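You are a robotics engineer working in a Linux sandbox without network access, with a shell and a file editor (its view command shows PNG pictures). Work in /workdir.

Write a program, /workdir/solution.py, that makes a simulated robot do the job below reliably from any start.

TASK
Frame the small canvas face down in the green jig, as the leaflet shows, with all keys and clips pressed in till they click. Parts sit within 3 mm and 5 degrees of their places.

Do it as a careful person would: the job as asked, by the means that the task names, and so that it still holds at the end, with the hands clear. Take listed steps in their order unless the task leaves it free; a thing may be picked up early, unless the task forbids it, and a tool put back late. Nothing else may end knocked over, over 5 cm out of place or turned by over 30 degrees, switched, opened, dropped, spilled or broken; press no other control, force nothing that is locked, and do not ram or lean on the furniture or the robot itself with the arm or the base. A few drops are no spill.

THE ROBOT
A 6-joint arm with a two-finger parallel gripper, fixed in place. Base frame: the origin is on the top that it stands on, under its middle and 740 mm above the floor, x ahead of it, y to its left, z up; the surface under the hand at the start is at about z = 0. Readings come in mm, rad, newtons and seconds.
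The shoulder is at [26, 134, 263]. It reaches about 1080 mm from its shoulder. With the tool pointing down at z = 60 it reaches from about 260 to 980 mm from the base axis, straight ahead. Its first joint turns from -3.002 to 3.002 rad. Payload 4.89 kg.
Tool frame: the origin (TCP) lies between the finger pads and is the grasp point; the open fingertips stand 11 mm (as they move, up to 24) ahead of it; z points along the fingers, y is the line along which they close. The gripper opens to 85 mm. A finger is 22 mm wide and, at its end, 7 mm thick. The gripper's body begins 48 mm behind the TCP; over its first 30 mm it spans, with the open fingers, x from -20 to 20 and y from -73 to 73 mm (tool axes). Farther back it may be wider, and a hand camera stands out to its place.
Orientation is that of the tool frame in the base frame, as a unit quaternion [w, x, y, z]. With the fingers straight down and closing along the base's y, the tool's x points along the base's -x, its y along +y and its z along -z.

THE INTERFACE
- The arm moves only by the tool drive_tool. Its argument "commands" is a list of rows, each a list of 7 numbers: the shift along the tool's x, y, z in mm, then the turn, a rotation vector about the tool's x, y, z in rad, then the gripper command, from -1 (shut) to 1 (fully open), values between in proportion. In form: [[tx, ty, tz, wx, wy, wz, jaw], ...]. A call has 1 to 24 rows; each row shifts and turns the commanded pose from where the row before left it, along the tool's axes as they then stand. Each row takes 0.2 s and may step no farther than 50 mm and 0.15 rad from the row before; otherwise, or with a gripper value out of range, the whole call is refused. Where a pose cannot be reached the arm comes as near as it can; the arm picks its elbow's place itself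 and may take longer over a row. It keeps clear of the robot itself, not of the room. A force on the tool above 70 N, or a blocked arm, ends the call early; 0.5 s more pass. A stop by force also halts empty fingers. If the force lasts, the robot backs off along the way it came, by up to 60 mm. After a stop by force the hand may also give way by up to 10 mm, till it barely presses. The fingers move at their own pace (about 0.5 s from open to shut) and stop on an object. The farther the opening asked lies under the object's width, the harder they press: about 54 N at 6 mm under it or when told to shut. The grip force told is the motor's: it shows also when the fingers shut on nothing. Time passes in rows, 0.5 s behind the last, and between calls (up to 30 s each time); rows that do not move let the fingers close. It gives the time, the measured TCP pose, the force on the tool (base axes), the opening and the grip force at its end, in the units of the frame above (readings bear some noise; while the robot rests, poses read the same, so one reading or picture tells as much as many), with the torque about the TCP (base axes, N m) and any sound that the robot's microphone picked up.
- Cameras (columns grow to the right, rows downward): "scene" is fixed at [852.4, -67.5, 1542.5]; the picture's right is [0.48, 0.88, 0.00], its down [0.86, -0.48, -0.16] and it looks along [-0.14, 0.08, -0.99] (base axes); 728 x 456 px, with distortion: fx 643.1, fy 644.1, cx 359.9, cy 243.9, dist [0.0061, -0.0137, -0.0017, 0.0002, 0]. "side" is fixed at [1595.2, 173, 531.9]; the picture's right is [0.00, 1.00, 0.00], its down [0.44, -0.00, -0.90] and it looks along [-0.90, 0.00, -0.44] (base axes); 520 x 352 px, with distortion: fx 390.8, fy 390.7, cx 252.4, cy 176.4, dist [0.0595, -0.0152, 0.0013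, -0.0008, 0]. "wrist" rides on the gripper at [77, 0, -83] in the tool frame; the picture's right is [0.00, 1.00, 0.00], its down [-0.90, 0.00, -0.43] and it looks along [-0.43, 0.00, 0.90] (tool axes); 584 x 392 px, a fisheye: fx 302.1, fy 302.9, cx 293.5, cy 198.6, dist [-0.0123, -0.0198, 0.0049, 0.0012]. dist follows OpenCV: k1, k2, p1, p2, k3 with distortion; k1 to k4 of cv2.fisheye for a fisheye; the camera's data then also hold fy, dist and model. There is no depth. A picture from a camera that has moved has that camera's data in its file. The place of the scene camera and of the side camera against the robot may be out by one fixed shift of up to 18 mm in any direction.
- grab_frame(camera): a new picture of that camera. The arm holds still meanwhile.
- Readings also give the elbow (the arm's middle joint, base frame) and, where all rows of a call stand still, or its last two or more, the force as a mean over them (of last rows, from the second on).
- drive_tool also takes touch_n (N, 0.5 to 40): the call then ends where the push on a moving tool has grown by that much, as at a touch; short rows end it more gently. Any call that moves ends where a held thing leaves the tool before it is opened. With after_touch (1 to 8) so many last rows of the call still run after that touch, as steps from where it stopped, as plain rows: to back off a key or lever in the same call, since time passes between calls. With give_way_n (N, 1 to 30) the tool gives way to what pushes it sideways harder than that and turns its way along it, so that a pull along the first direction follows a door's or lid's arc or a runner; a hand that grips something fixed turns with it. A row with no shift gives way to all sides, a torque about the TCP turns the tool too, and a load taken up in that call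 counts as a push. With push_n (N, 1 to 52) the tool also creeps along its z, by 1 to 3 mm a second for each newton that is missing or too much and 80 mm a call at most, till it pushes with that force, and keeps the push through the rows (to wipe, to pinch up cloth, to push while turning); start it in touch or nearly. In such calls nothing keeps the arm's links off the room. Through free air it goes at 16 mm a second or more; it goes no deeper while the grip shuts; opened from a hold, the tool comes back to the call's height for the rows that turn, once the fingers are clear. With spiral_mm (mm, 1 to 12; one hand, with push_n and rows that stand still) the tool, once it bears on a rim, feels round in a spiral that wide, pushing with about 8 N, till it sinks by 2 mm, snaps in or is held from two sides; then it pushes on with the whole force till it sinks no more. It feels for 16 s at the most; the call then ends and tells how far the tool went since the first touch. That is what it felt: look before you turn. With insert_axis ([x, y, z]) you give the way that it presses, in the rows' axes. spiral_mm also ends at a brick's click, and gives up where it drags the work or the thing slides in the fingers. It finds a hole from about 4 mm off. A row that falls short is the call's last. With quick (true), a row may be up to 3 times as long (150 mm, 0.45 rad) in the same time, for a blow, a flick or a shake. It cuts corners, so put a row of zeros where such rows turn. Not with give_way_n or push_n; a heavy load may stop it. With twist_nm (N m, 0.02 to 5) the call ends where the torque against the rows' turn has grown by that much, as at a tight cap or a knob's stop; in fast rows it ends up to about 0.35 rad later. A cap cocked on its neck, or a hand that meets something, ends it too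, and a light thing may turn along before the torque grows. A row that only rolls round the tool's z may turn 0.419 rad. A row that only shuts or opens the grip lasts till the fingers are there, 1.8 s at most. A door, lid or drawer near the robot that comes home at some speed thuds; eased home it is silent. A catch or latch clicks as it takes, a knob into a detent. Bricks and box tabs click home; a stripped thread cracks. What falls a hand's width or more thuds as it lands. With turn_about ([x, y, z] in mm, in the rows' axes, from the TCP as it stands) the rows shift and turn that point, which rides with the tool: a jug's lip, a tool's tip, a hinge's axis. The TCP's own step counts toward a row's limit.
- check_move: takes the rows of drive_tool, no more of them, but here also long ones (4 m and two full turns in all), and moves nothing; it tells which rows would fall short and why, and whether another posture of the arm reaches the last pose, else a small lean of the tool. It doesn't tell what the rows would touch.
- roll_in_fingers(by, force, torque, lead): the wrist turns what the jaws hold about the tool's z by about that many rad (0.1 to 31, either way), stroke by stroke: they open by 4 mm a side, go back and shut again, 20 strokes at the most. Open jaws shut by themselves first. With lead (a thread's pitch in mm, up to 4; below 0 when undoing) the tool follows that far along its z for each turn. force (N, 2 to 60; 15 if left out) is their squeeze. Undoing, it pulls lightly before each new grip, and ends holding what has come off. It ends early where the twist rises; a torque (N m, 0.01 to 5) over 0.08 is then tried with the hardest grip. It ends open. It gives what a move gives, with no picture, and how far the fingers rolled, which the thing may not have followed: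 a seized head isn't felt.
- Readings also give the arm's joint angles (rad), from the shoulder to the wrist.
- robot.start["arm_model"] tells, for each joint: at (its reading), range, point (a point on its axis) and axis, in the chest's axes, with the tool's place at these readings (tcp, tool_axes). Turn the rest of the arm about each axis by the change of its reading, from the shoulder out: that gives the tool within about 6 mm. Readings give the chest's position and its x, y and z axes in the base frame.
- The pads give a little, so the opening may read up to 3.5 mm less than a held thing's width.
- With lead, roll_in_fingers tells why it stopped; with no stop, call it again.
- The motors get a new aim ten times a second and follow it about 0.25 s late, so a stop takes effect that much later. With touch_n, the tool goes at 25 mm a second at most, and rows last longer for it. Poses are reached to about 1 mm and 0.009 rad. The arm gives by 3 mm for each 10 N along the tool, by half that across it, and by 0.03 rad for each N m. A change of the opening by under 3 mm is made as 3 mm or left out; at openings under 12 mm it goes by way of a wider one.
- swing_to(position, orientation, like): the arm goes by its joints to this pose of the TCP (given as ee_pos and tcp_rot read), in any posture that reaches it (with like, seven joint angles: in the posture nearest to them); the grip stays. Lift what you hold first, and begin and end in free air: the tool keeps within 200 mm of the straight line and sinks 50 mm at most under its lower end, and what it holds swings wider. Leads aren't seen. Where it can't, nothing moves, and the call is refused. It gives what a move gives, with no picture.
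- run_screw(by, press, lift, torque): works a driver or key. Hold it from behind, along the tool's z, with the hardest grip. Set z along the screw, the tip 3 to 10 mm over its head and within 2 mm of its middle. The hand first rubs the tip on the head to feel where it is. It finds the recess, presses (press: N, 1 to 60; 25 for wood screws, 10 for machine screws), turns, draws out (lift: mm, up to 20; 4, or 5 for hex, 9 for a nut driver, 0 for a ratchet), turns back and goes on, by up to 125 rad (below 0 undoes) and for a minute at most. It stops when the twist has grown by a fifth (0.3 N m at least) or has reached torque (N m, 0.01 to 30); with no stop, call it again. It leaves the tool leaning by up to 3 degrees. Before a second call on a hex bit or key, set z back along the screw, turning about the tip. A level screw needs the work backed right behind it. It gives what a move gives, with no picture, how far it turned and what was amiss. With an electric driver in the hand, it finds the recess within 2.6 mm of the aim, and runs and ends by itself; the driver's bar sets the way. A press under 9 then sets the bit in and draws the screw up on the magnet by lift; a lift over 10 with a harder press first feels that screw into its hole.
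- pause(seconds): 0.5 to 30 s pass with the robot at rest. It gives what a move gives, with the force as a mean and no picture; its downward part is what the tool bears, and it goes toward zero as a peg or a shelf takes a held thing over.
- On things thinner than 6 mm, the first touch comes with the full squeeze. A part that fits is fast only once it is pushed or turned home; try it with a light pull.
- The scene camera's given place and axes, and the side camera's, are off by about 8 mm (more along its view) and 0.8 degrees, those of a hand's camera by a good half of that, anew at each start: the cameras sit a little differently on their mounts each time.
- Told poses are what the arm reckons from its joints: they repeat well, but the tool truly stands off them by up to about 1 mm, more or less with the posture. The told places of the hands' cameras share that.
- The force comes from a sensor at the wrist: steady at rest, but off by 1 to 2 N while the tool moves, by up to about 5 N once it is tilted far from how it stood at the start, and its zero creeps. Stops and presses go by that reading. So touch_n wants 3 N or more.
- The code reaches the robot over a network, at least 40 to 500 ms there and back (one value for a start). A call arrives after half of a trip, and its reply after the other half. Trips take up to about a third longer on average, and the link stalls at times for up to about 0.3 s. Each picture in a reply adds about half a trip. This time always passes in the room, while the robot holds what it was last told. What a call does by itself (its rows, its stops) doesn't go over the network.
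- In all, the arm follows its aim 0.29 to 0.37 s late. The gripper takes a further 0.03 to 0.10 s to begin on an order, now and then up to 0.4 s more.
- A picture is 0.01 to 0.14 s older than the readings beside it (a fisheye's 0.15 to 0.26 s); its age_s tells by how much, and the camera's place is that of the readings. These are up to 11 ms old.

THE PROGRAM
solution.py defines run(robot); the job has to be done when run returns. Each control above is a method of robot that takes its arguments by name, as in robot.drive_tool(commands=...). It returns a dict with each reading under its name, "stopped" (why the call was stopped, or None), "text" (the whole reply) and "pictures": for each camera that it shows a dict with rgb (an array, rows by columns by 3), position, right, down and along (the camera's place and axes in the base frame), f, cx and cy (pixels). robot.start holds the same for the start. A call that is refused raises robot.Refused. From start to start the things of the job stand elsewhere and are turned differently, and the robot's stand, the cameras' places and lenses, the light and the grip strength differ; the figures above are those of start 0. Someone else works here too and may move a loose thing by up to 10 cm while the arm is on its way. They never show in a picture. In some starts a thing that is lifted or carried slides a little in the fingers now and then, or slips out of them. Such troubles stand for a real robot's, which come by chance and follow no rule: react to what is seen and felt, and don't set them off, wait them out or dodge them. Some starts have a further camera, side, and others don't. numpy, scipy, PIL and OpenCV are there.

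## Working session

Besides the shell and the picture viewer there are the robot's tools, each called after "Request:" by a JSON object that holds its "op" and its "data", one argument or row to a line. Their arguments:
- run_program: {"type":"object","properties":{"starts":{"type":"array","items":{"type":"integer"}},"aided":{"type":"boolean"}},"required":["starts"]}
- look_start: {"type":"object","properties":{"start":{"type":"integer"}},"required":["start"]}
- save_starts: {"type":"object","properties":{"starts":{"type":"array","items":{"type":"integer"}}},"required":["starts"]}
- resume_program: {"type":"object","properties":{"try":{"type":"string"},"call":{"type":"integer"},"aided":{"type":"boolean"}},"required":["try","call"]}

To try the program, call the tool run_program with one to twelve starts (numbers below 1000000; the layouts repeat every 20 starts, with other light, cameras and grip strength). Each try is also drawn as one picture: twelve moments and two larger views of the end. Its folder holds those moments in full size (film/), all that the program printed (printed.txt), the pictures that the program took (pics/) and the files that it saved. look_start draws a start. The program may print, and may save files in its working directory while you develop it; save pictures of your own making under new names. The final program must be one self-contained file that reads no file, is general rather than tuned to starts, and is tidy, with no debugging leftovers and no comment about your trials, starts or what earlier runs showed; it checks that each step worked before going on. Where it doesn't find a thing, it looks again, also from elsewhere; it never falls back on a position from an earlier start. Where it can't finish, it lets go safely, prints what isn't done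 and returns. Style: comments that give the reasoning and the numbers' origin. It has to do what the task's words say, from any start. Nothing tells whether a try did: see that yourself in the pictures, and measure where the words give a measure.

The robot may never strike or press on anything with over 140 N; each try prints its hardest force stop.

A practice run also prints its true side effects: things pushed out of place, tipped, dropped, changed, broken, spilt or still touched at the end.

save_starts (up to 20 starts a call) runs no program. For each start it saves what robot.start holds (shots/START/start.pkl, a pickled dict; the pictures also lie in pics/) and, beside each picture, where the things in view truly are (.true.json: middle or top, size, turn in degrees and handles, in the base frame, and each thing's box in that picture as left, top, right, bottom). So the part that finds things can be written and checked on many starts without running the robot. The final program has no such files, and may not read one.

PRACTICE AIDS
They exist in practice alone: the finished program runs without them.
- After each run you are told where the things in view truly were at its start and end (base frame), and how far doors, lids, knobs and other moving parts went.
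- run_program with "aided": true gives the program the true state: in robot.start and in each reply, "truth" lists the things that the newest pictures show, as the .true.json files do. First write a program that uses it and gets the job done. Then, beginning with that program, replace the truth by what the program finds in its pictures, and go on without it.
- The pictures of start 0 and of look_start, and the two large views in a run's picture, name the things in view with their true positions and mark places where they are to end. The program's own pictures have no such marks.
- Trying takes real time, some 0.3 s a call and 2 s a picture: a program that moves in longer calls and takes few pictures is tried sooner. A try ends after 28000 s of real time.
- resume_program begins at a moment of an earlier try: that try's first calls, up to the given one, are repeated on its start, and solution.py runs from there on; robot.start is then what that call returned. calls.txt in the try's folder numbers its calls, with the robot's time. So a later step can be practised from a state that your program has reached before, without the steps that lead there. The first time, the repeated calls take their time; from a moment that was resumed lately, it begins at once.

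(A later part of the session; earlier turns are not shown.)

```bash
cd /workdir; ls; ls src dev; wc -l src/*.py; cat src/p1*.py src/p2*.py
```

```text
dev
pics
runs
shots
solution.py
src
start0
view
dev:
base.py
c0.npy
c1.npy
c5.npy
calib0.py
clipfit0.py
col.py
det.py
devlog.py
dims.py
dims2.py
edge0.py
ex1.py
ex10.py
ex11.py
ex2.py
ex3.py
ex4.py
ex5.py
ex6.py
ex7.py
ex8.py
ex9.py
exlib.py
fake.py
fake2.py
fit5.py
jigs.pkl
kin0.py
lay.py
lib.py
logs.py
mont.py
sim.py
small0.py
t1.py
t2.py
t3.py
undist.py

src:
p1_geometry.py
p2_arm.py
p3_camera.py
p4_parts.py
p5_finding.py
p6_bench.py
p7_grasps.py
p8_handling.py
   97 src/p1_geometry.py
  204 src/p2_arm.py
  158 src/p3_camera.py
  211 src/p4_parts.py
  225 src/p5_finding.py
  289 src/p6_bench.py
   91 src/p7_grasps.py
  341 src/p8_handling.py
 1616 total
import math
from collections import namedtuple

import cv2
import numpy as np
from scipy.ndimage import map_coordinates
from scipy.spatial.transform import Rotation

rad = math.radians
inv = np.linalg.inv
norm = np.linalg.norm
X, Y, Z = np.eye(3)
UP = Z


class Failed(Exception):
    """A step did not work; the part is looked for anew and the step is tried again."""


# ----------------------------------------------------------------------------------------
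# Poses: 4 x 4 matrices, in mm and rad
# ----------------------------------------------------------------------------------------

def shift(x=0.0, y=0.0, z=0.0):
    pose = np.eye(4)
    pose[:3, 3] = x, y, z
    return pose


def turn(x=0.0, y=0.0, z=0.0):
    pose = np.eye(4)
    pose[:3, :3] = cv2.Rodrigues(np.array([x, y, z], float))[0]
    return pose


def level(point, yaw):
    return shift(*point) @ turn(z=yaw)


def moved(pose, point):
    """The same attitude at another point."""
    return shift(*(point - pose[:3, 3])) @ pose


def raised(pose, height):
    return shift(z=height) @ pose


def apply(pose, points):
    return np.asarray(points, float) @ pose[:3, :3].T + pose[:3, 3]


def yaw_of(pose):
    return math.atan2(pose[1, 0], pose[0, 0])


def turn_between(a, b):
    """Rotation vector, in base axes, that takes attitude a to attitude b."""
    return Rotation.from_matrix(b[:3, :3] @ a[:3, :3].T).as_rotvec()


def distance(a, b):
    return norm(a[:3, 3] - b[:3, 3])


def lattice(*axes):
    return np.stack(np.meshgrid(*axes, indexing="ij"), -1).reshape(-1, len(axes)).astype(float)


def line(a, b, step=45.0, angle=0.13):
    """Poses after a, up to b; the defaults keep under the drive's 50 mm and 0.15 rad a row."""
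    twist = turn_between(a, b)
    count = max(1, math.ceil(distance(a, b) / step), math.ceil(norm(twist) / angle))
    return np.array([moved(turn(*t * twist) @ a, a[:3, 3] + t * (b[:3, 3] - a[:3, 3]))
                     for t in np.arange(1, count + 1) / count])


class Box:
    """Something the hand must keep clear of."""

    def __init__(self, pose, low, high, margin=0.0):
        self.pose = pose @ shift(*np.add(low, high) / 2)
        self.half = np.subtract(high, low) / 2
        self.margin = margin
        self.extent = np.abs(self.pose[:3, :3]) @ self.half + margin  # along the base axes

    def gap(self, points):
        """Signed distance of points from the box."""
        d = np.abs((points - self.pose[:3, 3]) @ self.pose[:3, :3]) - self.half
        outside = np.maximum(d, 0)
        return np.sqrt(np.einsum("...i,...i", outside, outside)) + np.minimum(d.max(-1), 0) - self.margin

    def points(self, spacing):
        axes = [np.linspace(-h, h, 1 + math.ceil(2 * h / spacing)) for h in self.half]
        return apply(self.pose, lattice(*axes))


# ----------------------------------------------------------------------------------------
# The arm: where its links go for a tool pose, and driving it
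# ----------------------------------------------------------------------------------------

# Link lengths and joint ranges as robot.start["arm_model"] tells them; the ranges are
# taken in by about 0.1 rad, the elbow's by more, as a stretched arm follows badly.
SHOULDER = np.array([60.0, 0.0, 263.0])
UPPER_ARM, FOREARM, SIDE_OFFSET, WRIST_LINK, TOOL_LENGTH = 425.0, 392.0, 134.0, 100.0, 242.0
JOINT_LOW = np.array([-2.85, -1.55, 0.22, -1.05, 0.25, -2.85])
JOINT_HIGH = np.array([2.85, 1.85, 2.73, 4.65, 2.89, 2.85])
SHOULDER_OFFSET, SHOULDER_RADIUS, LINK_MARGIN = 138.0, 80.0, 3.0
HAND_CAMERA = np.array([77.0, 0.0, -83.0])
FINGERS_DOWN = turn(y=math.pi)
GIVE = 0.3  # mm a newton, along the tool


def finger_reach(opening):
    """How far the fingertips stand ahead of the TCP; the linkage swings them on an arc."""
    return float(np.interp(opening, [20, 30, 40, 55, 70, 85], [24, 23.3, 22.4, 20.1, 16.3, 11]))


def hand_pose(point, yaw, lean=0.0):
    """Fingers down with the camera looking along yaw; lean tips the fingers that way."""
    return level(point, yaw) @ FINGERS_DOWN @ turn(y=-lean)


def posture(poses):
    """Joint angles (NaN out of reach), and balls [centre, radius] that fill the links."""
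    x, y, z, tcp = (poses[:, :3, k] for k in range(4))
    wrist = tcp - TOOL_LENGTH * z
    to = wrist - SHOULDER
    with np.errstate(invalid="ignore"):
        swing = np.arctan2(to[:, 1], to[:, 0]) - np.arcsin(SIDE_OFFSET / norm(to[:, :2], axis=1))
        ahead = np.stack([np.cos(swing), np.sin(swing), 0 * swing], 1)
        left = np.cross(UP, ahead)
        link = np.cross(z, left)
        link /= norm(link, axis=1, keepdims=True)
        knuckle = wrist - WRIST_LINK * link
        r, h = np.sum((knuckle - SHOULDER) * ahead, 1), knuckle[:, 2] - SHOULDER[2]
        bend = np.arccos((r * r + h * h - UPPER_ARM ** 2 - FOREARM ** 2) / (2 * UPPER_ARM * FOREARM))
        lift = np.arctan2(r, h) - np.arctan2(FOREARM * np.sin(bend), UPPER_ARM + FOREARM * np.cos(bend))
        joints = np.stack([swing, lift, bend, lift + bend + np.arctan2(link[:, 2], np.sum(link * ahead, 1)),
                           np.arccos(np.sum(z * left, 1)),
                           np.arctan2(np.sum(y * link, 1), -np.sum(x * link, 1))], 1)
    upper = UPPER_ARM * (ahead * np.sin(lift)[:, None] + UP * np.cos(lift)[:, None])
    root, elbow = SHOULDER + SHOULDER_OFFSET * left, SHOULDER + upper
    # Housings and tubes as measured on the arm: ends, radius, number of balls.
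    tubes = [(root - 80 * left, root - 40 * left, 62, 2), (root, root + upper, SHOULDER_RADIUS, 15),
             (elbow, elbow + 100 * left, 65, 3), (elbow, knuckle - 127 * left, 60, 10),
             (knuckle - 140 * left, knuckle, 50, 5), (knuckle, wrist + 10 * link, 50, 4),
             (wrist - 20 * z, tcp - 150 * z, 44, 4)]
    centres = np.concatenate([a[:, None] + np.linspace(0, 1, n)[:, None] * (b - a)[:, None]
                              for a, b, _, n in tubes], 1)
    return joints, centres, np.concatenate([[radius] * n for _, _, radius, n in tubes])


def tool_poses(joints):
    """The reverse of posture."""
    swing, lift, bend, pitch, side, roll = joints.T[..., None]
    ahead = np.cos(swing) * X + np.sin(swing) * Y
    left = np.cross(UP, ahead)
    link = ahead * np.cos(pitch - lift - bend) + UP * np.sin(pitch - lift - bend)
    z = np.cos(side) * left + np.sin(side) * np.cross(left, link)
    x = -np.cos(roll) * link - np.sin(roll) * np.cross(z, link)
    tcp = SHOULDER + SIDE_OFFSET * left + WRIST_LINK * link + TOOL_LENGTH * z
    for length, angle in ((UPPER_ARM, lift), (FOREARM, lift + bend)):
        tcp = tcp + length * (ahead * np.sin(angle) + UP * np.cos(angle))
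    poses = np.tile(np.eye(4), (len(joints), 1, 1))
    poses[:, :3] = np.stack([x, np.cross(z, x), z, tcp], -1)
    return poses


def glide(a, b, hanging, step, angle):
    """Rows from a to b by the joints, which sends the wrist round the way that its range
    allows. The lowest of the `hanging` points (tool frame) goes from height to height evenly."""
    ends = posture(np.array([a, b]))[0]
    heights = [apply(pose, hanging)[:, 2].min() for pose in (a, b)]

    def poses(t):
        way = tool_poses(ends[0] + t[:, None] * (ends[1] - ends[0]))
        way[:, 2, 3] = np.interp(t, [0, 1], heights) - (way[:, 2, :3] @ hanging.T).min(1)
        return way

    t = np.linspace(0, 1, 41)
    steps = inv(poses(t[:-1])) @ poses(t[1:])
    turns = Rotation.from_matrix(steps[:, :3, :3]).magnitude()
    rows = np.r_[0, np.cumsum(np.maximum(norm(steps[:, :3, 3], axis=1) / step, turns / angle) + 1e-6)]
    return poses(np.interp(np.linspace(0, rows[-1], math.ceil(rows[-1]) + 1)[1:], rows, t))


def in_range(joints):
    """Swung to the left, the elbow may not go back: the robot's mast stands there."""
    at_mast = (joints[:, 0] > 0.45) & (joints[:, 1] < -0.2)
    return np.all((joints > JOINT_LOW) & (joints < JOINT_HIGH), 1) & ~at_mast


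def finger_points(opening):
    """Points on both fingers: 22 mm wide, 7 thick at the end and 13 from 5 mm behind it."""
    tip = finger_reach(opening)
    section = [(0, 0), (7, 0), (13, 6), (0, 10), (13, 16), (0, 24), (14, 28), (0, 37), (18, 40)]
    return np.array([(x, side * (opening / 2 + out), tip - back) for side in (-1, 1)
                     for x in (-11, -4, 4, 11) for out, back in section])


def hand_balls(opening):
    """Fingers, linkage, body and camera as balls [centre, radius] in the tool frame."""
    knuckle = 38 + 0.2 * opening
    balls = [(0, side * y, z, r) for side in (-1, 1) for y, z, r in
             ((opening / 2 + 12, finger_reach(opening) - 50, 15), (knuckle, -55, 20), (knuckle - 5, -80, 20))]
    balls += [(0, 0, -65, 24), (0, 0, -100, 38), (0, 0, -130, 40), (-38, 0, -130, 22),
              (45, 0, -110, 25), (82, 0, -98, 30)]
    return np.vstack([np.c_[finger_points(opening), np.zeros(72)], balls])


class Arm:
    """Drives the tool through absolute poses. Rows are steps from the last commanded pose,
    so that pose is kept track of in `aim`."""

    def __init__(self, robot):
        self.robot = robot
        self.clicks = 0
        self.read(robot.start)
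        self.aim = self.pose
        self.opening = min(self.width, 85.0)

    def read(self, reply):
        w, x, y, z = reply["tcp_rot"]
        self.pose = shift(*reply["ee_pos"])
        self.pose[:3, :3] = Rotation.from_quat([x, y, z, w]).as_matrix()
        self.force = np.array(reply.get("mean force", reply["wrist_force"]), float)
        self.moment = np.array(reply["moment"], float)
        self.width = reply["gripper_width"]
        self.clicks += any(word in str(reply.get("heard")) for word in ("snap", "click"))
        self.stopped = reply["stopped"] or ""

    def rows(self, poses):
        steps = inv(np.concatenate([self.aim[None], poses[:-1]])) @ poses
        turns = Rotation.from_matrix(steps[:, :3, :3]).as_rotvec()
        return np.c_[steps[:, :3, 3], turns, np.full(len(poses), self.opening / 42.5 - 1)].tolist()

    def follow(self, poses, **guard):
        """Drives through the poses. True if a touch that was asked for ended the move."""
        for chunk in np.array_split(np.asarray(poses), math.ceil(len(poses) / 24)):
            self.read(self.robot.drive_tool(commands=self.rows(chunk), **guard))
            self.aim = chunk[-1]
            if "as much as was asked" in self.stopped:
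                # A touch leaves the attitude as it was commanded on the way.
                nearest = chunk[norm(chunk[:, :3, 3] - self.pose[:3, 3], axis=1).argmin()]
                self.aim = moved(nearest, self.pose[:3, 3])
                return True
            # Beyond the arm's give, a miss means that a row fell short.
            short = (distance(self.aim, self.pose) > 8 + GIVE * norm(self.force)
                     or norm(turn_between(self.aim, self.pose)) > 0.06)
            if self.stopped or short:
                self.aim = self.pose
                raise Failed(self.stopped.split(".")[0] or "the arm fell short")
        return False

    def move(self, pose, step=45.0, angle=0.13, **guard):
        return self.follow(line(self.aim, pose, step, angle), **guard)

    def nudge(self, offset, step=45.0, **guard):
        return self.move(shift(*offset) @ self.aim, step, **guard)

    def rest(self, rows=2):
        self.follow([self.aim] * rows)

    def rezero(self):
        """In free air the readings show where the commanded pose is, to the joints' play."""
        if distance(self.aim, self.pose) > 1.2:
            self.aim = moved(self.aim, self.pose[:3, 3])
        if norm(turn_between(self.aim, self.pose)) > 0.01:
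            self.aim = moved(self.pose, self.aim[:3, 3])

    def settle(self, pose, tolerance=0.3, step=10.0):
        """Closes the loop on the readings: a single move only gets within about 1 mm."""
        for gain in (1.0, 0.8, 0.8, 0.8, 0.8):
            miss, twist = pose[:3, 3] - self.pose[:3, 3], turn_between(self.pose, pose)
            if norm(miss) < tolerance and norm(twist) < 0.005:
                return
            self.move(moved(turn(*gain * twist) @ self.aim, self.aim[:3, 3] + gain * miss), step, 0.06)

    def grip(self, opening):
        if opening != self.opening:
            self.opening = float(opening)
            self.follow([self.aim])

    def push(self, force, spiral=None):
        """Presses straight down with a force; with a spiral it feels round for a hole first."""
        down = -self.aim[2, :3]
        feel = {"spiral_mm": spiral, "insert_axis": down.tolist()} if spiral else {}
        self.read(self.robot.drive_tool(commands=self.rows(np.array([self.aim] * 3)), push_n=force, **feel))
        # Unless the call was stopped, the command lies deeper than the tool by the arm's give.
        self.aim = self.pose if self.stopped else moved(self.aim, self.pose[:3, 3] - GIVE * self.force[2] * UP)

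    def can_follow(self, poses):
        """Asks the robot whether its own body is in the way."""
        few = np.asarray(poses)[np.unique(np.linspace(0, len(poses) - 1, 24).round().astype(int))]
        try:
            return "short" not in self.robot.check_move(commands=self.rows(few))["text"]
        except self.robot.Refused:
            return False
```

```bash
cd /workdir; cat src/p3*.py src/p4*.py
```

```text
# ----------------------------------------------------------------------------------------
# Pictures
# ----------------------------------------------------------------------------------------

def wiggle(x):
    """A small change of pose: three shifts, then three turns."""
    return shift(*x[:3]) @ turn(*x[3:6])


class View:
    """One picture with its camera. `mount` corrects the told place of the camera."""

    def __init__(self, picture, mount=np.eye(4), gain=1.0):
        self.rgb = picture["rgb"].astype(np.float32) * np.float32(gain)
        self.told = np.eye(4)
        self.told[:3] = np.column_stack([picture[k] for k in ("right", "down", "along", "position")])
        self.pose = self.told @ mount
        self.focal = np.array([picture["f"], picture.get("fy", picture["f"])])
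        self.middle = np.array([picture["cx"], picture["cy"]])
        self.bend = picture.get("dist", np.zeros(5))
        self.fisheye = picture.get("model") == "fisheye"
        rows, columns = np.indices(self.rgb.shape[:2])
        # The fisheye's picture fades to black a little over 1 rad from its axis.
        self.usable = (np.hypot(columns - self.middle[0], rows - self.middle[1])
                       < 1.02 * self.focal[0]).astype(np.uint8)
        self.usable[:3] = self.usable[-3:] = self.usable[:, :3] = self.usable[:, -3:] = 0

    def project(self, points, pose=None):
        pose = self.pose if pose is None else pose
        p = (points - pose[:3, 3]) @ pose[:3, :3]
        off, k = np.hypot(p[..., 0], p[..., 1]) + 1e-9, self.bend
        angle = np.minimum(np.arctan2(off, p[..., 2]), 1.4)
        if self.fisheye:
            a = angle * angle
            radius = angle * (1 + a * (k[0] + a * (k[1] + a * (k[2] + a * k[3]))))
        else:
            radius = np.tan(angle)  # the fixed camera only gives first guesses
        return self.middle + self.focal * p[..., :2] * (radius / off)[..., None]

    def scale(self, point):
        """Pixels to the mm at a point."""
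        return self.focal[0] / norm(point - self.pose[:3, 3])

    def hide(self, points):
        hull = cv2.convexHull(self.project(points).round().astype(np.int32))
        cv2.fillConvexPoly(self.usable, hull, 0)
        cv2.polylines(self.usable, [hull], True, 0, 7)

    def hide_hand(self, tool, opening):
        fingers = finger_points(opening)
        for side in (-1, 1):
            self.hide(apply(tool, fingers[side * fingers[:, 1] > 0]))
            linkage = lattice([-18, 18], side * np.array([opening / 2 + 3, opening / 2 + 32]),
                              [finger_reach(opening) - 37, -60])
            self.hide(apply(tool, linkage))
        self.hide(apply(tool, lattice([-20, 20], [-60, 60], [-48, -60])))

    def shows(self, pixels):
        column, row = np.moveaxis(pixels.round().astype(int), -1, 0)
        return self.usable[row.clip(0, len(self.usable) - 1), column.clip(0, self.usable.shape[1] - 1)] > 0

    def channel(self, mix):
        return self.rgb @ np.float32(mix)

    def from_above(self, image, points):
        """The image as it lies on a grid of points, and where that is in view."""
        pixels = self.project(points).astype(np.float32)
        return cv2.remap(image, pixels[..., 0], pixels[..., 1], cv2.INTER_LINEAR), self.shows(pixels)


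def ground_grid(pose, size, cell):
    """Points of a grid round a pose; columns run along its x, rows along its y."""
    x, y = (np.arange(-round(s / 2 / cell), round(s / 2 / cell) + 1) * cell for s in size)
    return apply(pose, np.dstack([*np.meshgrid(x, y), np.zeros((len(y), len(x)))]))


class Outline:
    """Edges of a thing's flat faces, as points with their outward directions. The face is
    the brighter side of each edge in the colour mix. `holes` are dark within."""

    def __init__(self, mix, faces, holes=(), spacing=8.0):
        self.mix, self.faces, self.holes = mix, faces, holes
        points, outward = [], []
        for corners, sign in [(f, 1) for f in faces] + [(h, -1) for h in holes]:
            corners = np.asarray(corners, float)
            following = np.roll(corners, -1, 0)
            normal = np.cross(corners, following).sum(0)
            for a, b in zip(corners, following):
                count = max(1, round(norm(b - a) / min(spacing, max(2.5, norm(b - a) / 4))))
                out = np.cross(b - a, normal) * sign
                points += [a + (b - a) * t for t in np.linspace(0, 1, count + 2)[1:-1]]
                outward += [out / norm(out)] * count
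        self.points, self.outward = np.array(points), np.array(outward)


def find_edges(view, image, points, outward, along, reach):
    """For points on a model's edges: the picture's edges within `reach` mm of them.
    Returns the places, the edges' normals, and which points were seen and found."""
    pixels = view.project(points)
    tangent = view.project(points + 0.5 * along) - pixels
    normal = tangent[:, ::-1] * [1, -1] / norm(tangent, axis=1, keepdims=True)
    stride = np.sum(normal * (view.project(points + outward) - pixels), 1)
    normal *= np.sign(stride)[:, None]
    span = np.clip(np.abs(stride) * reach, 1.5, 30.0)
    steps = np.arange(-math.ceil(span.max()) - 2, math.ceil(span.max()) + 2.1, 0.5)
    probes = pixels[:, None] + normal[:, None] * steps[:, None]
    profile = map_coordinates(image, [probes[..., 1], probes[..., 0]], order=1, mode="nearest")
    drop = profile[:, :-4] - profile[:, 4:]  # over 2 pixels
    steps = steps[2:-2]
    peak = (drop >= np.roll(drop, 1, 1)) & (drop > np.roll(drop, -1, 1)) & (np.abs(steps) <= span[:, None])
    best = np.argmax(peak * drop * (1 - 0.4 * (steps / span[:, None]) ** 2).clip(0), 1).clip(1, len(steps) - 2)
    index = np.arange(len(points))
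    before, top, after = (drop[index, best + k] for k in (-1, 0, 1))
    offset = steps[best] + 0.25 * (before - after) / np.minimum(before - 2 * top + after, -1e-6)
    seen = view.shows(pixels)
    places = pixels + normal * offset.clip(-31, 31)[:, None]
    # An edge must drop by a sixth of the bright side, which grain and wood figure do not.
    found = seen & peak[index, best] & (top > 0.16 * profile[index, best] + 3) & view.shows(places)
    return places, normal, seen, found


def fit_outline(outline, pose, views, leeway, reaches=(6, 3, 1.5, 1.5), mount_leeway=None):
    """Moves a pose till the outline lies on the edges in the views. `leeway` is how far each
    of its six freedoms is expected to be off; `mount_leeway` frees the camera's mount too.
    Returns the pose, the share of the visible edge points that agree, and the mount's change."""
    spread = np.r_[leeway, np.zeros(6) if mount_leeway is None else mount_leeway]
    free = np.flatnonzero(spread)
    images = [cv2.GaussianBlur(view.channel(outline.mix), (0, 0), 0.7) for view in views]
    x, share = np.zeros(12), 0.0
    for reach in reaches:
        now, mount = pose @ wiggle(x), wiggle(x[6:])
        points, outward = apply(now, outline.points), outline.outward @ now[:3, :3].T
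        edges = []
        for view, image in zip(views, images):
            kept, view.pose = view.pose, view.pose @ mount
            edges.append(find_edges(view, image, points, outward, np.cross(now[:3, 2], outward), reach))
            view.pose = kept

        def misses(x):
            points, mount = apply(pose @ wiggle(x), outline.points), wiggle(x[6:])
            return np.concatenate([np.sum((view.project(points[found], view.pose @ mount) - places[found])
                                          * normal[found], 1)
                                   for view, (places, normal, _, found) in zip(views, edges)])

        miss = misses(x)
        if len(miss) < 8:
            return pose, 0.0, np.eye(4)
        slopes = np.column_stack([(misses(x + 0.01 * spread[k] * np.eye(12)[k]) - miss) / 0.01 for k in free])
        step = np.zeros(len(free))
        for width in np.geomspace(max(0.5, reach), 0.4, 8):  # outliers lose weight bit by bit
            weight = 4 / (1 + ((miss + slopes @ step) / width) ** 2) / (1 + width ** 2)
            step = -np.linalg.solve(slopes.T * weight @ slopes + np.eye(len(free)),
                                    slopes.T * weight @ miss + x[free] / spread[free])
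        x[free] += step * spread[free]
        share = np.sum(np.abs(misses(x)) < 1.2) / sum(seen.sum() for _, _, seen, _ in edges)
    return pose @ wiggle(x), share, wiggle(x[6:])


# ----------------------------------------------------------------------------------------
# The things: sizes in mm, measured with the hand camera and the jaws
# ----------------------------------------------------------------------------------------

# Colour mixes (red, green, blue) in which a material stands out from its surroundings.
WOOD = (1.0, -0.7, 1.0)    # brass and the green plate come out as dark as the bench
WHITE = (0.0, 0.0, 1.0)    # wood and brass have little blue
BRASS = (0.3, 0.7, -1.0)   # grey and white come out near zero
BENCH_GREY = 60.0          # pictures are scaled so that the bench is this bright

# The jig is screwed to the bench; in its axes (x along it, y to the back) the top spans this.
BENCH_MIDDLE, BENCH_HALF = np.array([0.0, 125.0]), np.array([600.0, 350.0])
PLATE_TOP, BLOCK_TOP = 12.0, 22.2
MOULDING_WIDTH, MOULDING_HEIGHT, LIP_WIDTH, LIP_HEIGHT = 34.0, 24.0, 7.0, 6.0
FRAME_LENGTH, FRAME_WIDTH = 310.0, 250.0
FRAME_TOP = PLATE_TOP + MOULDING_HEIGHT
HOLE_OFFSET = 2.0  # the clip's hole lies so far inward of a moulding's middle line
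KEY_HEIGHT, CANVAS_HEIGHT, CROSSBAR_WIDTH, STRETCHER_WIDTH = 16.0, 18.0, 22.0, 28.0
KNOB_WIDTH, KNOB_TOP, TAB_THICKNESS, PIN_LENGTH = 14.0, 12.0, 1.6, 10.0
# The leaflet's origin is the middle of its front edge; BOARD has y up its face.
BOARD = shift(z=2.0) @ turn(x=rad(60))
BOARD_WIDTH, BOARD_LENGTH, FOOT_DEPTH = 420.0, 303.0, 193.0


def at_height(corners, z):
    return np.c_[corners, np.full(len(corners), z)]


def rectangle(x0, x1, y0, y1, z):
    return at_height([(x0, y0), (x1, y0), (x1, y1), (x0, y1)], z)


def circle(x, y, radius, z, sides=10):
    angles = np.arange(sides) * math.tau / sides
    return at_height(np.c_[x + radius * np.cos(angles), y + radius * np.sin(angles)], z)


def moulding_outline(length):
    """Origin under the middle of the body, y toward the lip. Each mitre has half a dovetail
    slot, 10.4 deep, that widens from 7.6 to 15."""
    middle = np.array([length / 2 - 17, 0.0])
    along, into = np.array([-1, 1]) / math.sqrt(2), np.array([-1, -1]) / math.sqrt(2)
    end = np.array([(length / 2, -17), middle - 3.8 * along, middle - 7.5 * along + 10.4 * into,
                    middle + 7.5 * along + 10.4 * into, middle + 3.8 * along, (length / 2 - 34, 17)])
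    return Outline(WOOD, [at_height(np.vstack([end, end[::-1] * [-1, 1]]), MOULDING_HEIGHT)],
                   [circle(0, HOLE_OFFSET, 3.4, MOULDING_HEIGHT)], spacing=20)


BLOCK = np.array([(155.8, 125.8), (105.8, 125.8), (105.8, 143.4), (173.4, 143.4), (173.4, 75.8), (155.8, 75.8)])
JIG = Outline(WOOD, [at_height(BLOCK * corner, BLOCK_TOP) for corner in lattice([-1, 1], [-1, 1])])
NOTCH = np.array([(180, 75.8), (155.8, 75.8), (155.8, 125.8), (105.8, 125.8), (105.8, 150)])
GREEN_FACE = at_height(np.vstack([NOTCH, NOTCH[::-1] * [-1, 1], -NOTCH, NOTCH[::-1] * [1, -1]]), 0)
MOULDINGS = {length: moulding_outline(length) for length in (FRAME_LENGTH, FRAME_WIDTH)}
HOLDER = Outline(WOOD, [rectangle(-105, 105, -25, 25, 16)], [circle(x, 0, 3.7, 16) for x in (-75, -25, 25, 75)])
CANVAS = Outline(WHITE, [rectangle(-120, 120, -90, 90, CANVAS_HEIGHT)])
LEAFLET = Outline(WHITE, [rectangle(-BOARD_WIDTH / 2, BOARD_WIDTH / 2, 0, BOARD_LENGTH, 0)], spacing=15)
SLOT = Outline(WOOD, [], [at_height([(10.4, -7.5), (10.4, 7.5), (0, 3.8), (-10.4, 7.5), (-10.4, -7.5), (0, -3.8)], 0)])
FRAME = Outline(WOOD, [rectangle(-155, 155, -125, 125, FRAME_TOP)],
                [rectangle(-121, 121, -91, 91, FRAME_TOP)], spacing=12)
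HOLE = Outline(WOOD, [], [circle(0, 0, 3.4, 0, 16)])


class Solid:
    """A small part made of convex prisms, to be drawn and compared with pictures. Each
    prism comes with an anchor; drawing the far anchors first hides what should be hidden."""

    def __init__(self, mix, prisms, attitudes):
        self.mix, self.attitudes = mix, attitudes
        self.anchors = np.array([anchor for _, _, _, anchor in prisms], float)
        self.corners, self.faces, normals = np.zeros((0, 3)), [], []
        for k, (base, z0, z1, _) in enumerate(prisms):
            base, n, first = np.asarray(base, float)[:, :2], len(base), len(self.corners)
            self.corners = np.vstack([self.corners, at_height(base, z0), at_height(base, z1)])
            faces = [np.arange(n), n + np.arange(n)]
            faces += [np.array([i, (i + 1) % n, n + (i + 1) % n, n + i]) for i in range(n)]
            self.faces += [(k, first + face) for face in faces]
            sides = np.cross(at_height(np.roll(base, -1, 0) - base, 0), UP)
            normals += [-UP, UP, *(sides / norm(sides, axis=1, keepdims=True))]
        self.normals = np.array(normals)
        self.on_face = self.corners[[face[0] for _, face in self.faces]]
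        self.middle = (self.corners.min(0) + self.corners.max(0)) / 2

    def resting(self, attitude, point):
        """The pose with its middle over a point and its lowest corner at that point's height."""
        corners = apply(attitude, self.corners - self.middle)
        return shift(*point) @ shift(z=-corners[:, 2].min()) @ attitude @ shift(*-self.middle)

    def draw(self, view, pose, origin, size):
        """Two layers for a square of the picture: cover, and light from above."""
        eye = apply(inv(pose), view.pose[:3, 3])
        pixels = (((view.project(apply(pose, self.corners)) - origin) * 3 + 1) * 16).round().astype(np.int32)
        light = (self.normals @ pose[2, :3]).clip(0) * 255
        facing = np.sum((eye - self.on_face) * self.normals, 1) > 0
        layers = np.zeros((3 * size, 3 * size, 2), np.uint8)
        for prism in np.argsort(-norm(self.anchors - eye, axis=1)):
            for (k, face), shown, shade in zip(self.faces, facing, light):
                if k == prism and shown:
                    cv2.fillConvexPoly(layers, pixels[face], (255, shade), shift=4)
        small = cv2.resize(layers, (size, size), interpolation=cv2.INTER_AREA)
        return cv2.GaussianBlur(small.astype(np.float32) / 255, (0, 0), 1.1)


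# The key's origin is its middle, x its long axis. It stands, lies on a side or is on end.
KEY = Solid(WHITE, [([(0, -3.6), (10, -7.2), (10, 7.2), (0, 3.6)], -8, 8, (5, 0, 0)),
                    ([(0, 3.6), (-10, 7.2), (-10, -7.2), (0, -3.6)], -8, 8, (-5, 0, 0))],
            [np.eye(4), turn(x=math.pi / 2), turn(y=math.pi / 2)])
# The clip's origin is on its pin, under the tab; x runs along the tab, z toward the knob.
# It lies on either side, leans on something, stands on its knob, or on its pin and tab.
CLIP = Solid(BRASS, [(circle(0, 0, 2.8, 0, 12), -PIN_LENGTH, 0, (0, 0, -0.8)),
                     (rectangle(-7, 27, -7, 7, 0), 0, TAB_THICKNESS, (0, 0, 0.8)),
                     (circle(0, 0, KNOB_WIDTH / 2, 0, 16), TAB_THICKNESS, KNOB_TOP, (0, 0, 2.4))],
             [turn(x=rad(a)) for a in (90, -90, 125, -125, 55, -55, 180)] + [turn(y=rad(22))])


class Patch:
    """The square of a picture round a small part, in that part's colour mix."""

    def __init__(self, view, solid, point, radius):
        self.view, self.solid = view, solid
        self.size = 2 * math.ceil(radius * view.scale(point)) + 1
        self.origin = view.project(point).round() - self.size // 2
        pixels = self.origin + np.dstack(np.meshgrid(np.arange(self.size), np.arange(self.size)))
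        image = cv2.GaussianBlur(view.channel(solid.mix), (0, 0), 0.7)
        self.image = cv2.remap(image, pixels.astype(np.float32), None, cv2.INTER_NEAREST)
        self.usable = view.shows(pixels)
        # What is darker than the ground says nothing: shadows, or white for a brass part.
        self.ground = np.median(self.image[self.usable]) if self.usable.any() else 0.0
        self.image = np.where(self.usable, np.maximum(self.image - self.ground, 0), 0).astype(np.float32)

    def draw(self, pose):
        return self.solid.draw(self.view, pose, self.origin, self.size)

    def near(self, pose, margin=4.0):
        """The pixels on and just round the part, so that its neighbours do not count."""
        cover = (self.draw(pose)[..., 0] < 0.3).astype(np.uint8)
        return self.usable & (cv2.distanceTransform(cover, cv2.DIST_L2, 3) < margin * self.view.scale(pose[:3, 3]))

    def colour(self, pose):
        """Mean colour of the brighter third of what the part covers."""
        row, column = np.nonzero((self.draw(pose)[..., 0] > 0.6) & self.usable)
        colours = self.view.rgb[row + int(self.origin[1]), column + int(self.origin[0])]
        return colours[np.argsort(-colours[:, 1])[:1 + len(colours) // 3]].mean(0) if len(colours) else np.ones(3)

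    def misses(self, pose, pixels):
        """What the drawing leaves unexplained; the squares sum to 1 where it explains nothing."""
        wanted = self.image[pixels] - self.image[pixels].mean()
        layers = self.draw(pose)[pixels]
        layers = layers - layers.mean(0)
        weights = np.linalg.solve(layers.T @ layers + 1e-3 * np.eye(2), layers.T @ wanted)
        if weights.sum() < 0:
            weights *= 0
        return (wanted - layers @ weights) / (norm(wanted) + 1e-6)


def fit_solid(solid, pose, views, leeway, rounds=6, axes=np.eye(4)):
    """Moves a pose, about the part's middle and along the given axes, till the drawing matches
    the views. Returns it with the share of the contrast that it explains."""
    centre = apply(pose, solid.middle)
    pivot = moved(axes, centre)
    patches = [Patch(view, solid, centre, 28) for view in views]
    spread, free = np.array(leeway, float), np.flatnonzero(leeway)
    probe = np.array([0.35, 0.35, 0.35, 0.03, 0.03, 0.03])  # about a pixel's worth each

    def placed(x):
        return pivot @ wiggle(x) @ inv(pivot) @ pose

    x, match = np.zeros(6), 0.0
    for _ in range(rounds):
        areas = [(patch, patch.near(placed(x))) for patch in patches]
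        areas = [(patch, pixels) for patch, pixels in areas if pixels.sum() > 40]
        if not areas:
            return pose, 0.0

        def misses(x):
            return np.concatenate([patch.misses(placed(x), pixels) for patch, pixels in areas])

        miss = misses(x)
        match = 1 - miss @ miss / len(areas)
        slopes = np.column_stack([(misses(x + d) - misses(x - d)) / 2 for d in np.diag(probe)[free]])
        prior = 0.03 * probe[free] / spread[free]
        step = -np.linalg.solve(slopes.T @ slopes + np.diag(prior ** 2),
                                slopes.T @ miss + prior ** 2 * x[free] / probe[free])
        x[free] += (1.3 * step).clip(-5, 5) * probe[free]
        if np.abs(step).max() < 0.15:
            break
    return placed(x), match


def search_solid(solid, point, view, attitudes, reach=12.0, keep=4):
    """Tries each attitude at each turn near a point of the ground: [(match, pose)], best first."""
    centre = point + 8 * UP
    wide = Patch(view, solid, centre, 22 + reach)
    margin = round(reach * view.scale(centre))
    along_ground = inv((view.project(centre + np.eye(3)[:2]) - view.project(centre)).T)
    found = []
    for attitude in attitudes:
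        tries = []
        for yaw in np.arange(0, math.tau, rad(15)):
            pose = solid.resting(turn(z=yaw) @ attitude, point)
            layers = solid.draw(view, pose, wide.origin + margin, wide.size - 2 * margin)
            # Bright on the lit faces, dark in a band round them, nothing asked farther out.
            look = layers[..., 1] + 0.15 * layers[..., 0]
            look -= cv2.GaussianBlur(look, (0, 0), 3 * view.scale(centre))
            _, score, _, spot = cv2.minMaxLoc(cv2.matchTemplate(wide.image, look / norm(look), cv2.TM_CCORR))
            tries.append((score, shift(*along_ground @ (np.array(spot) - margin)) @ pose))
        found += sorted(tries, key=lambda t: -t[0])[:2]
    found.sort(key=lambda t: -t[0])
    fits = [fit_solid(solid, pose, [view], (3, 3, 0, 0, 0, 0.3), 4)[::-1] for _, pose in found[:keep]]
    return sorted(fits, key=lambda t: -t[0])
```

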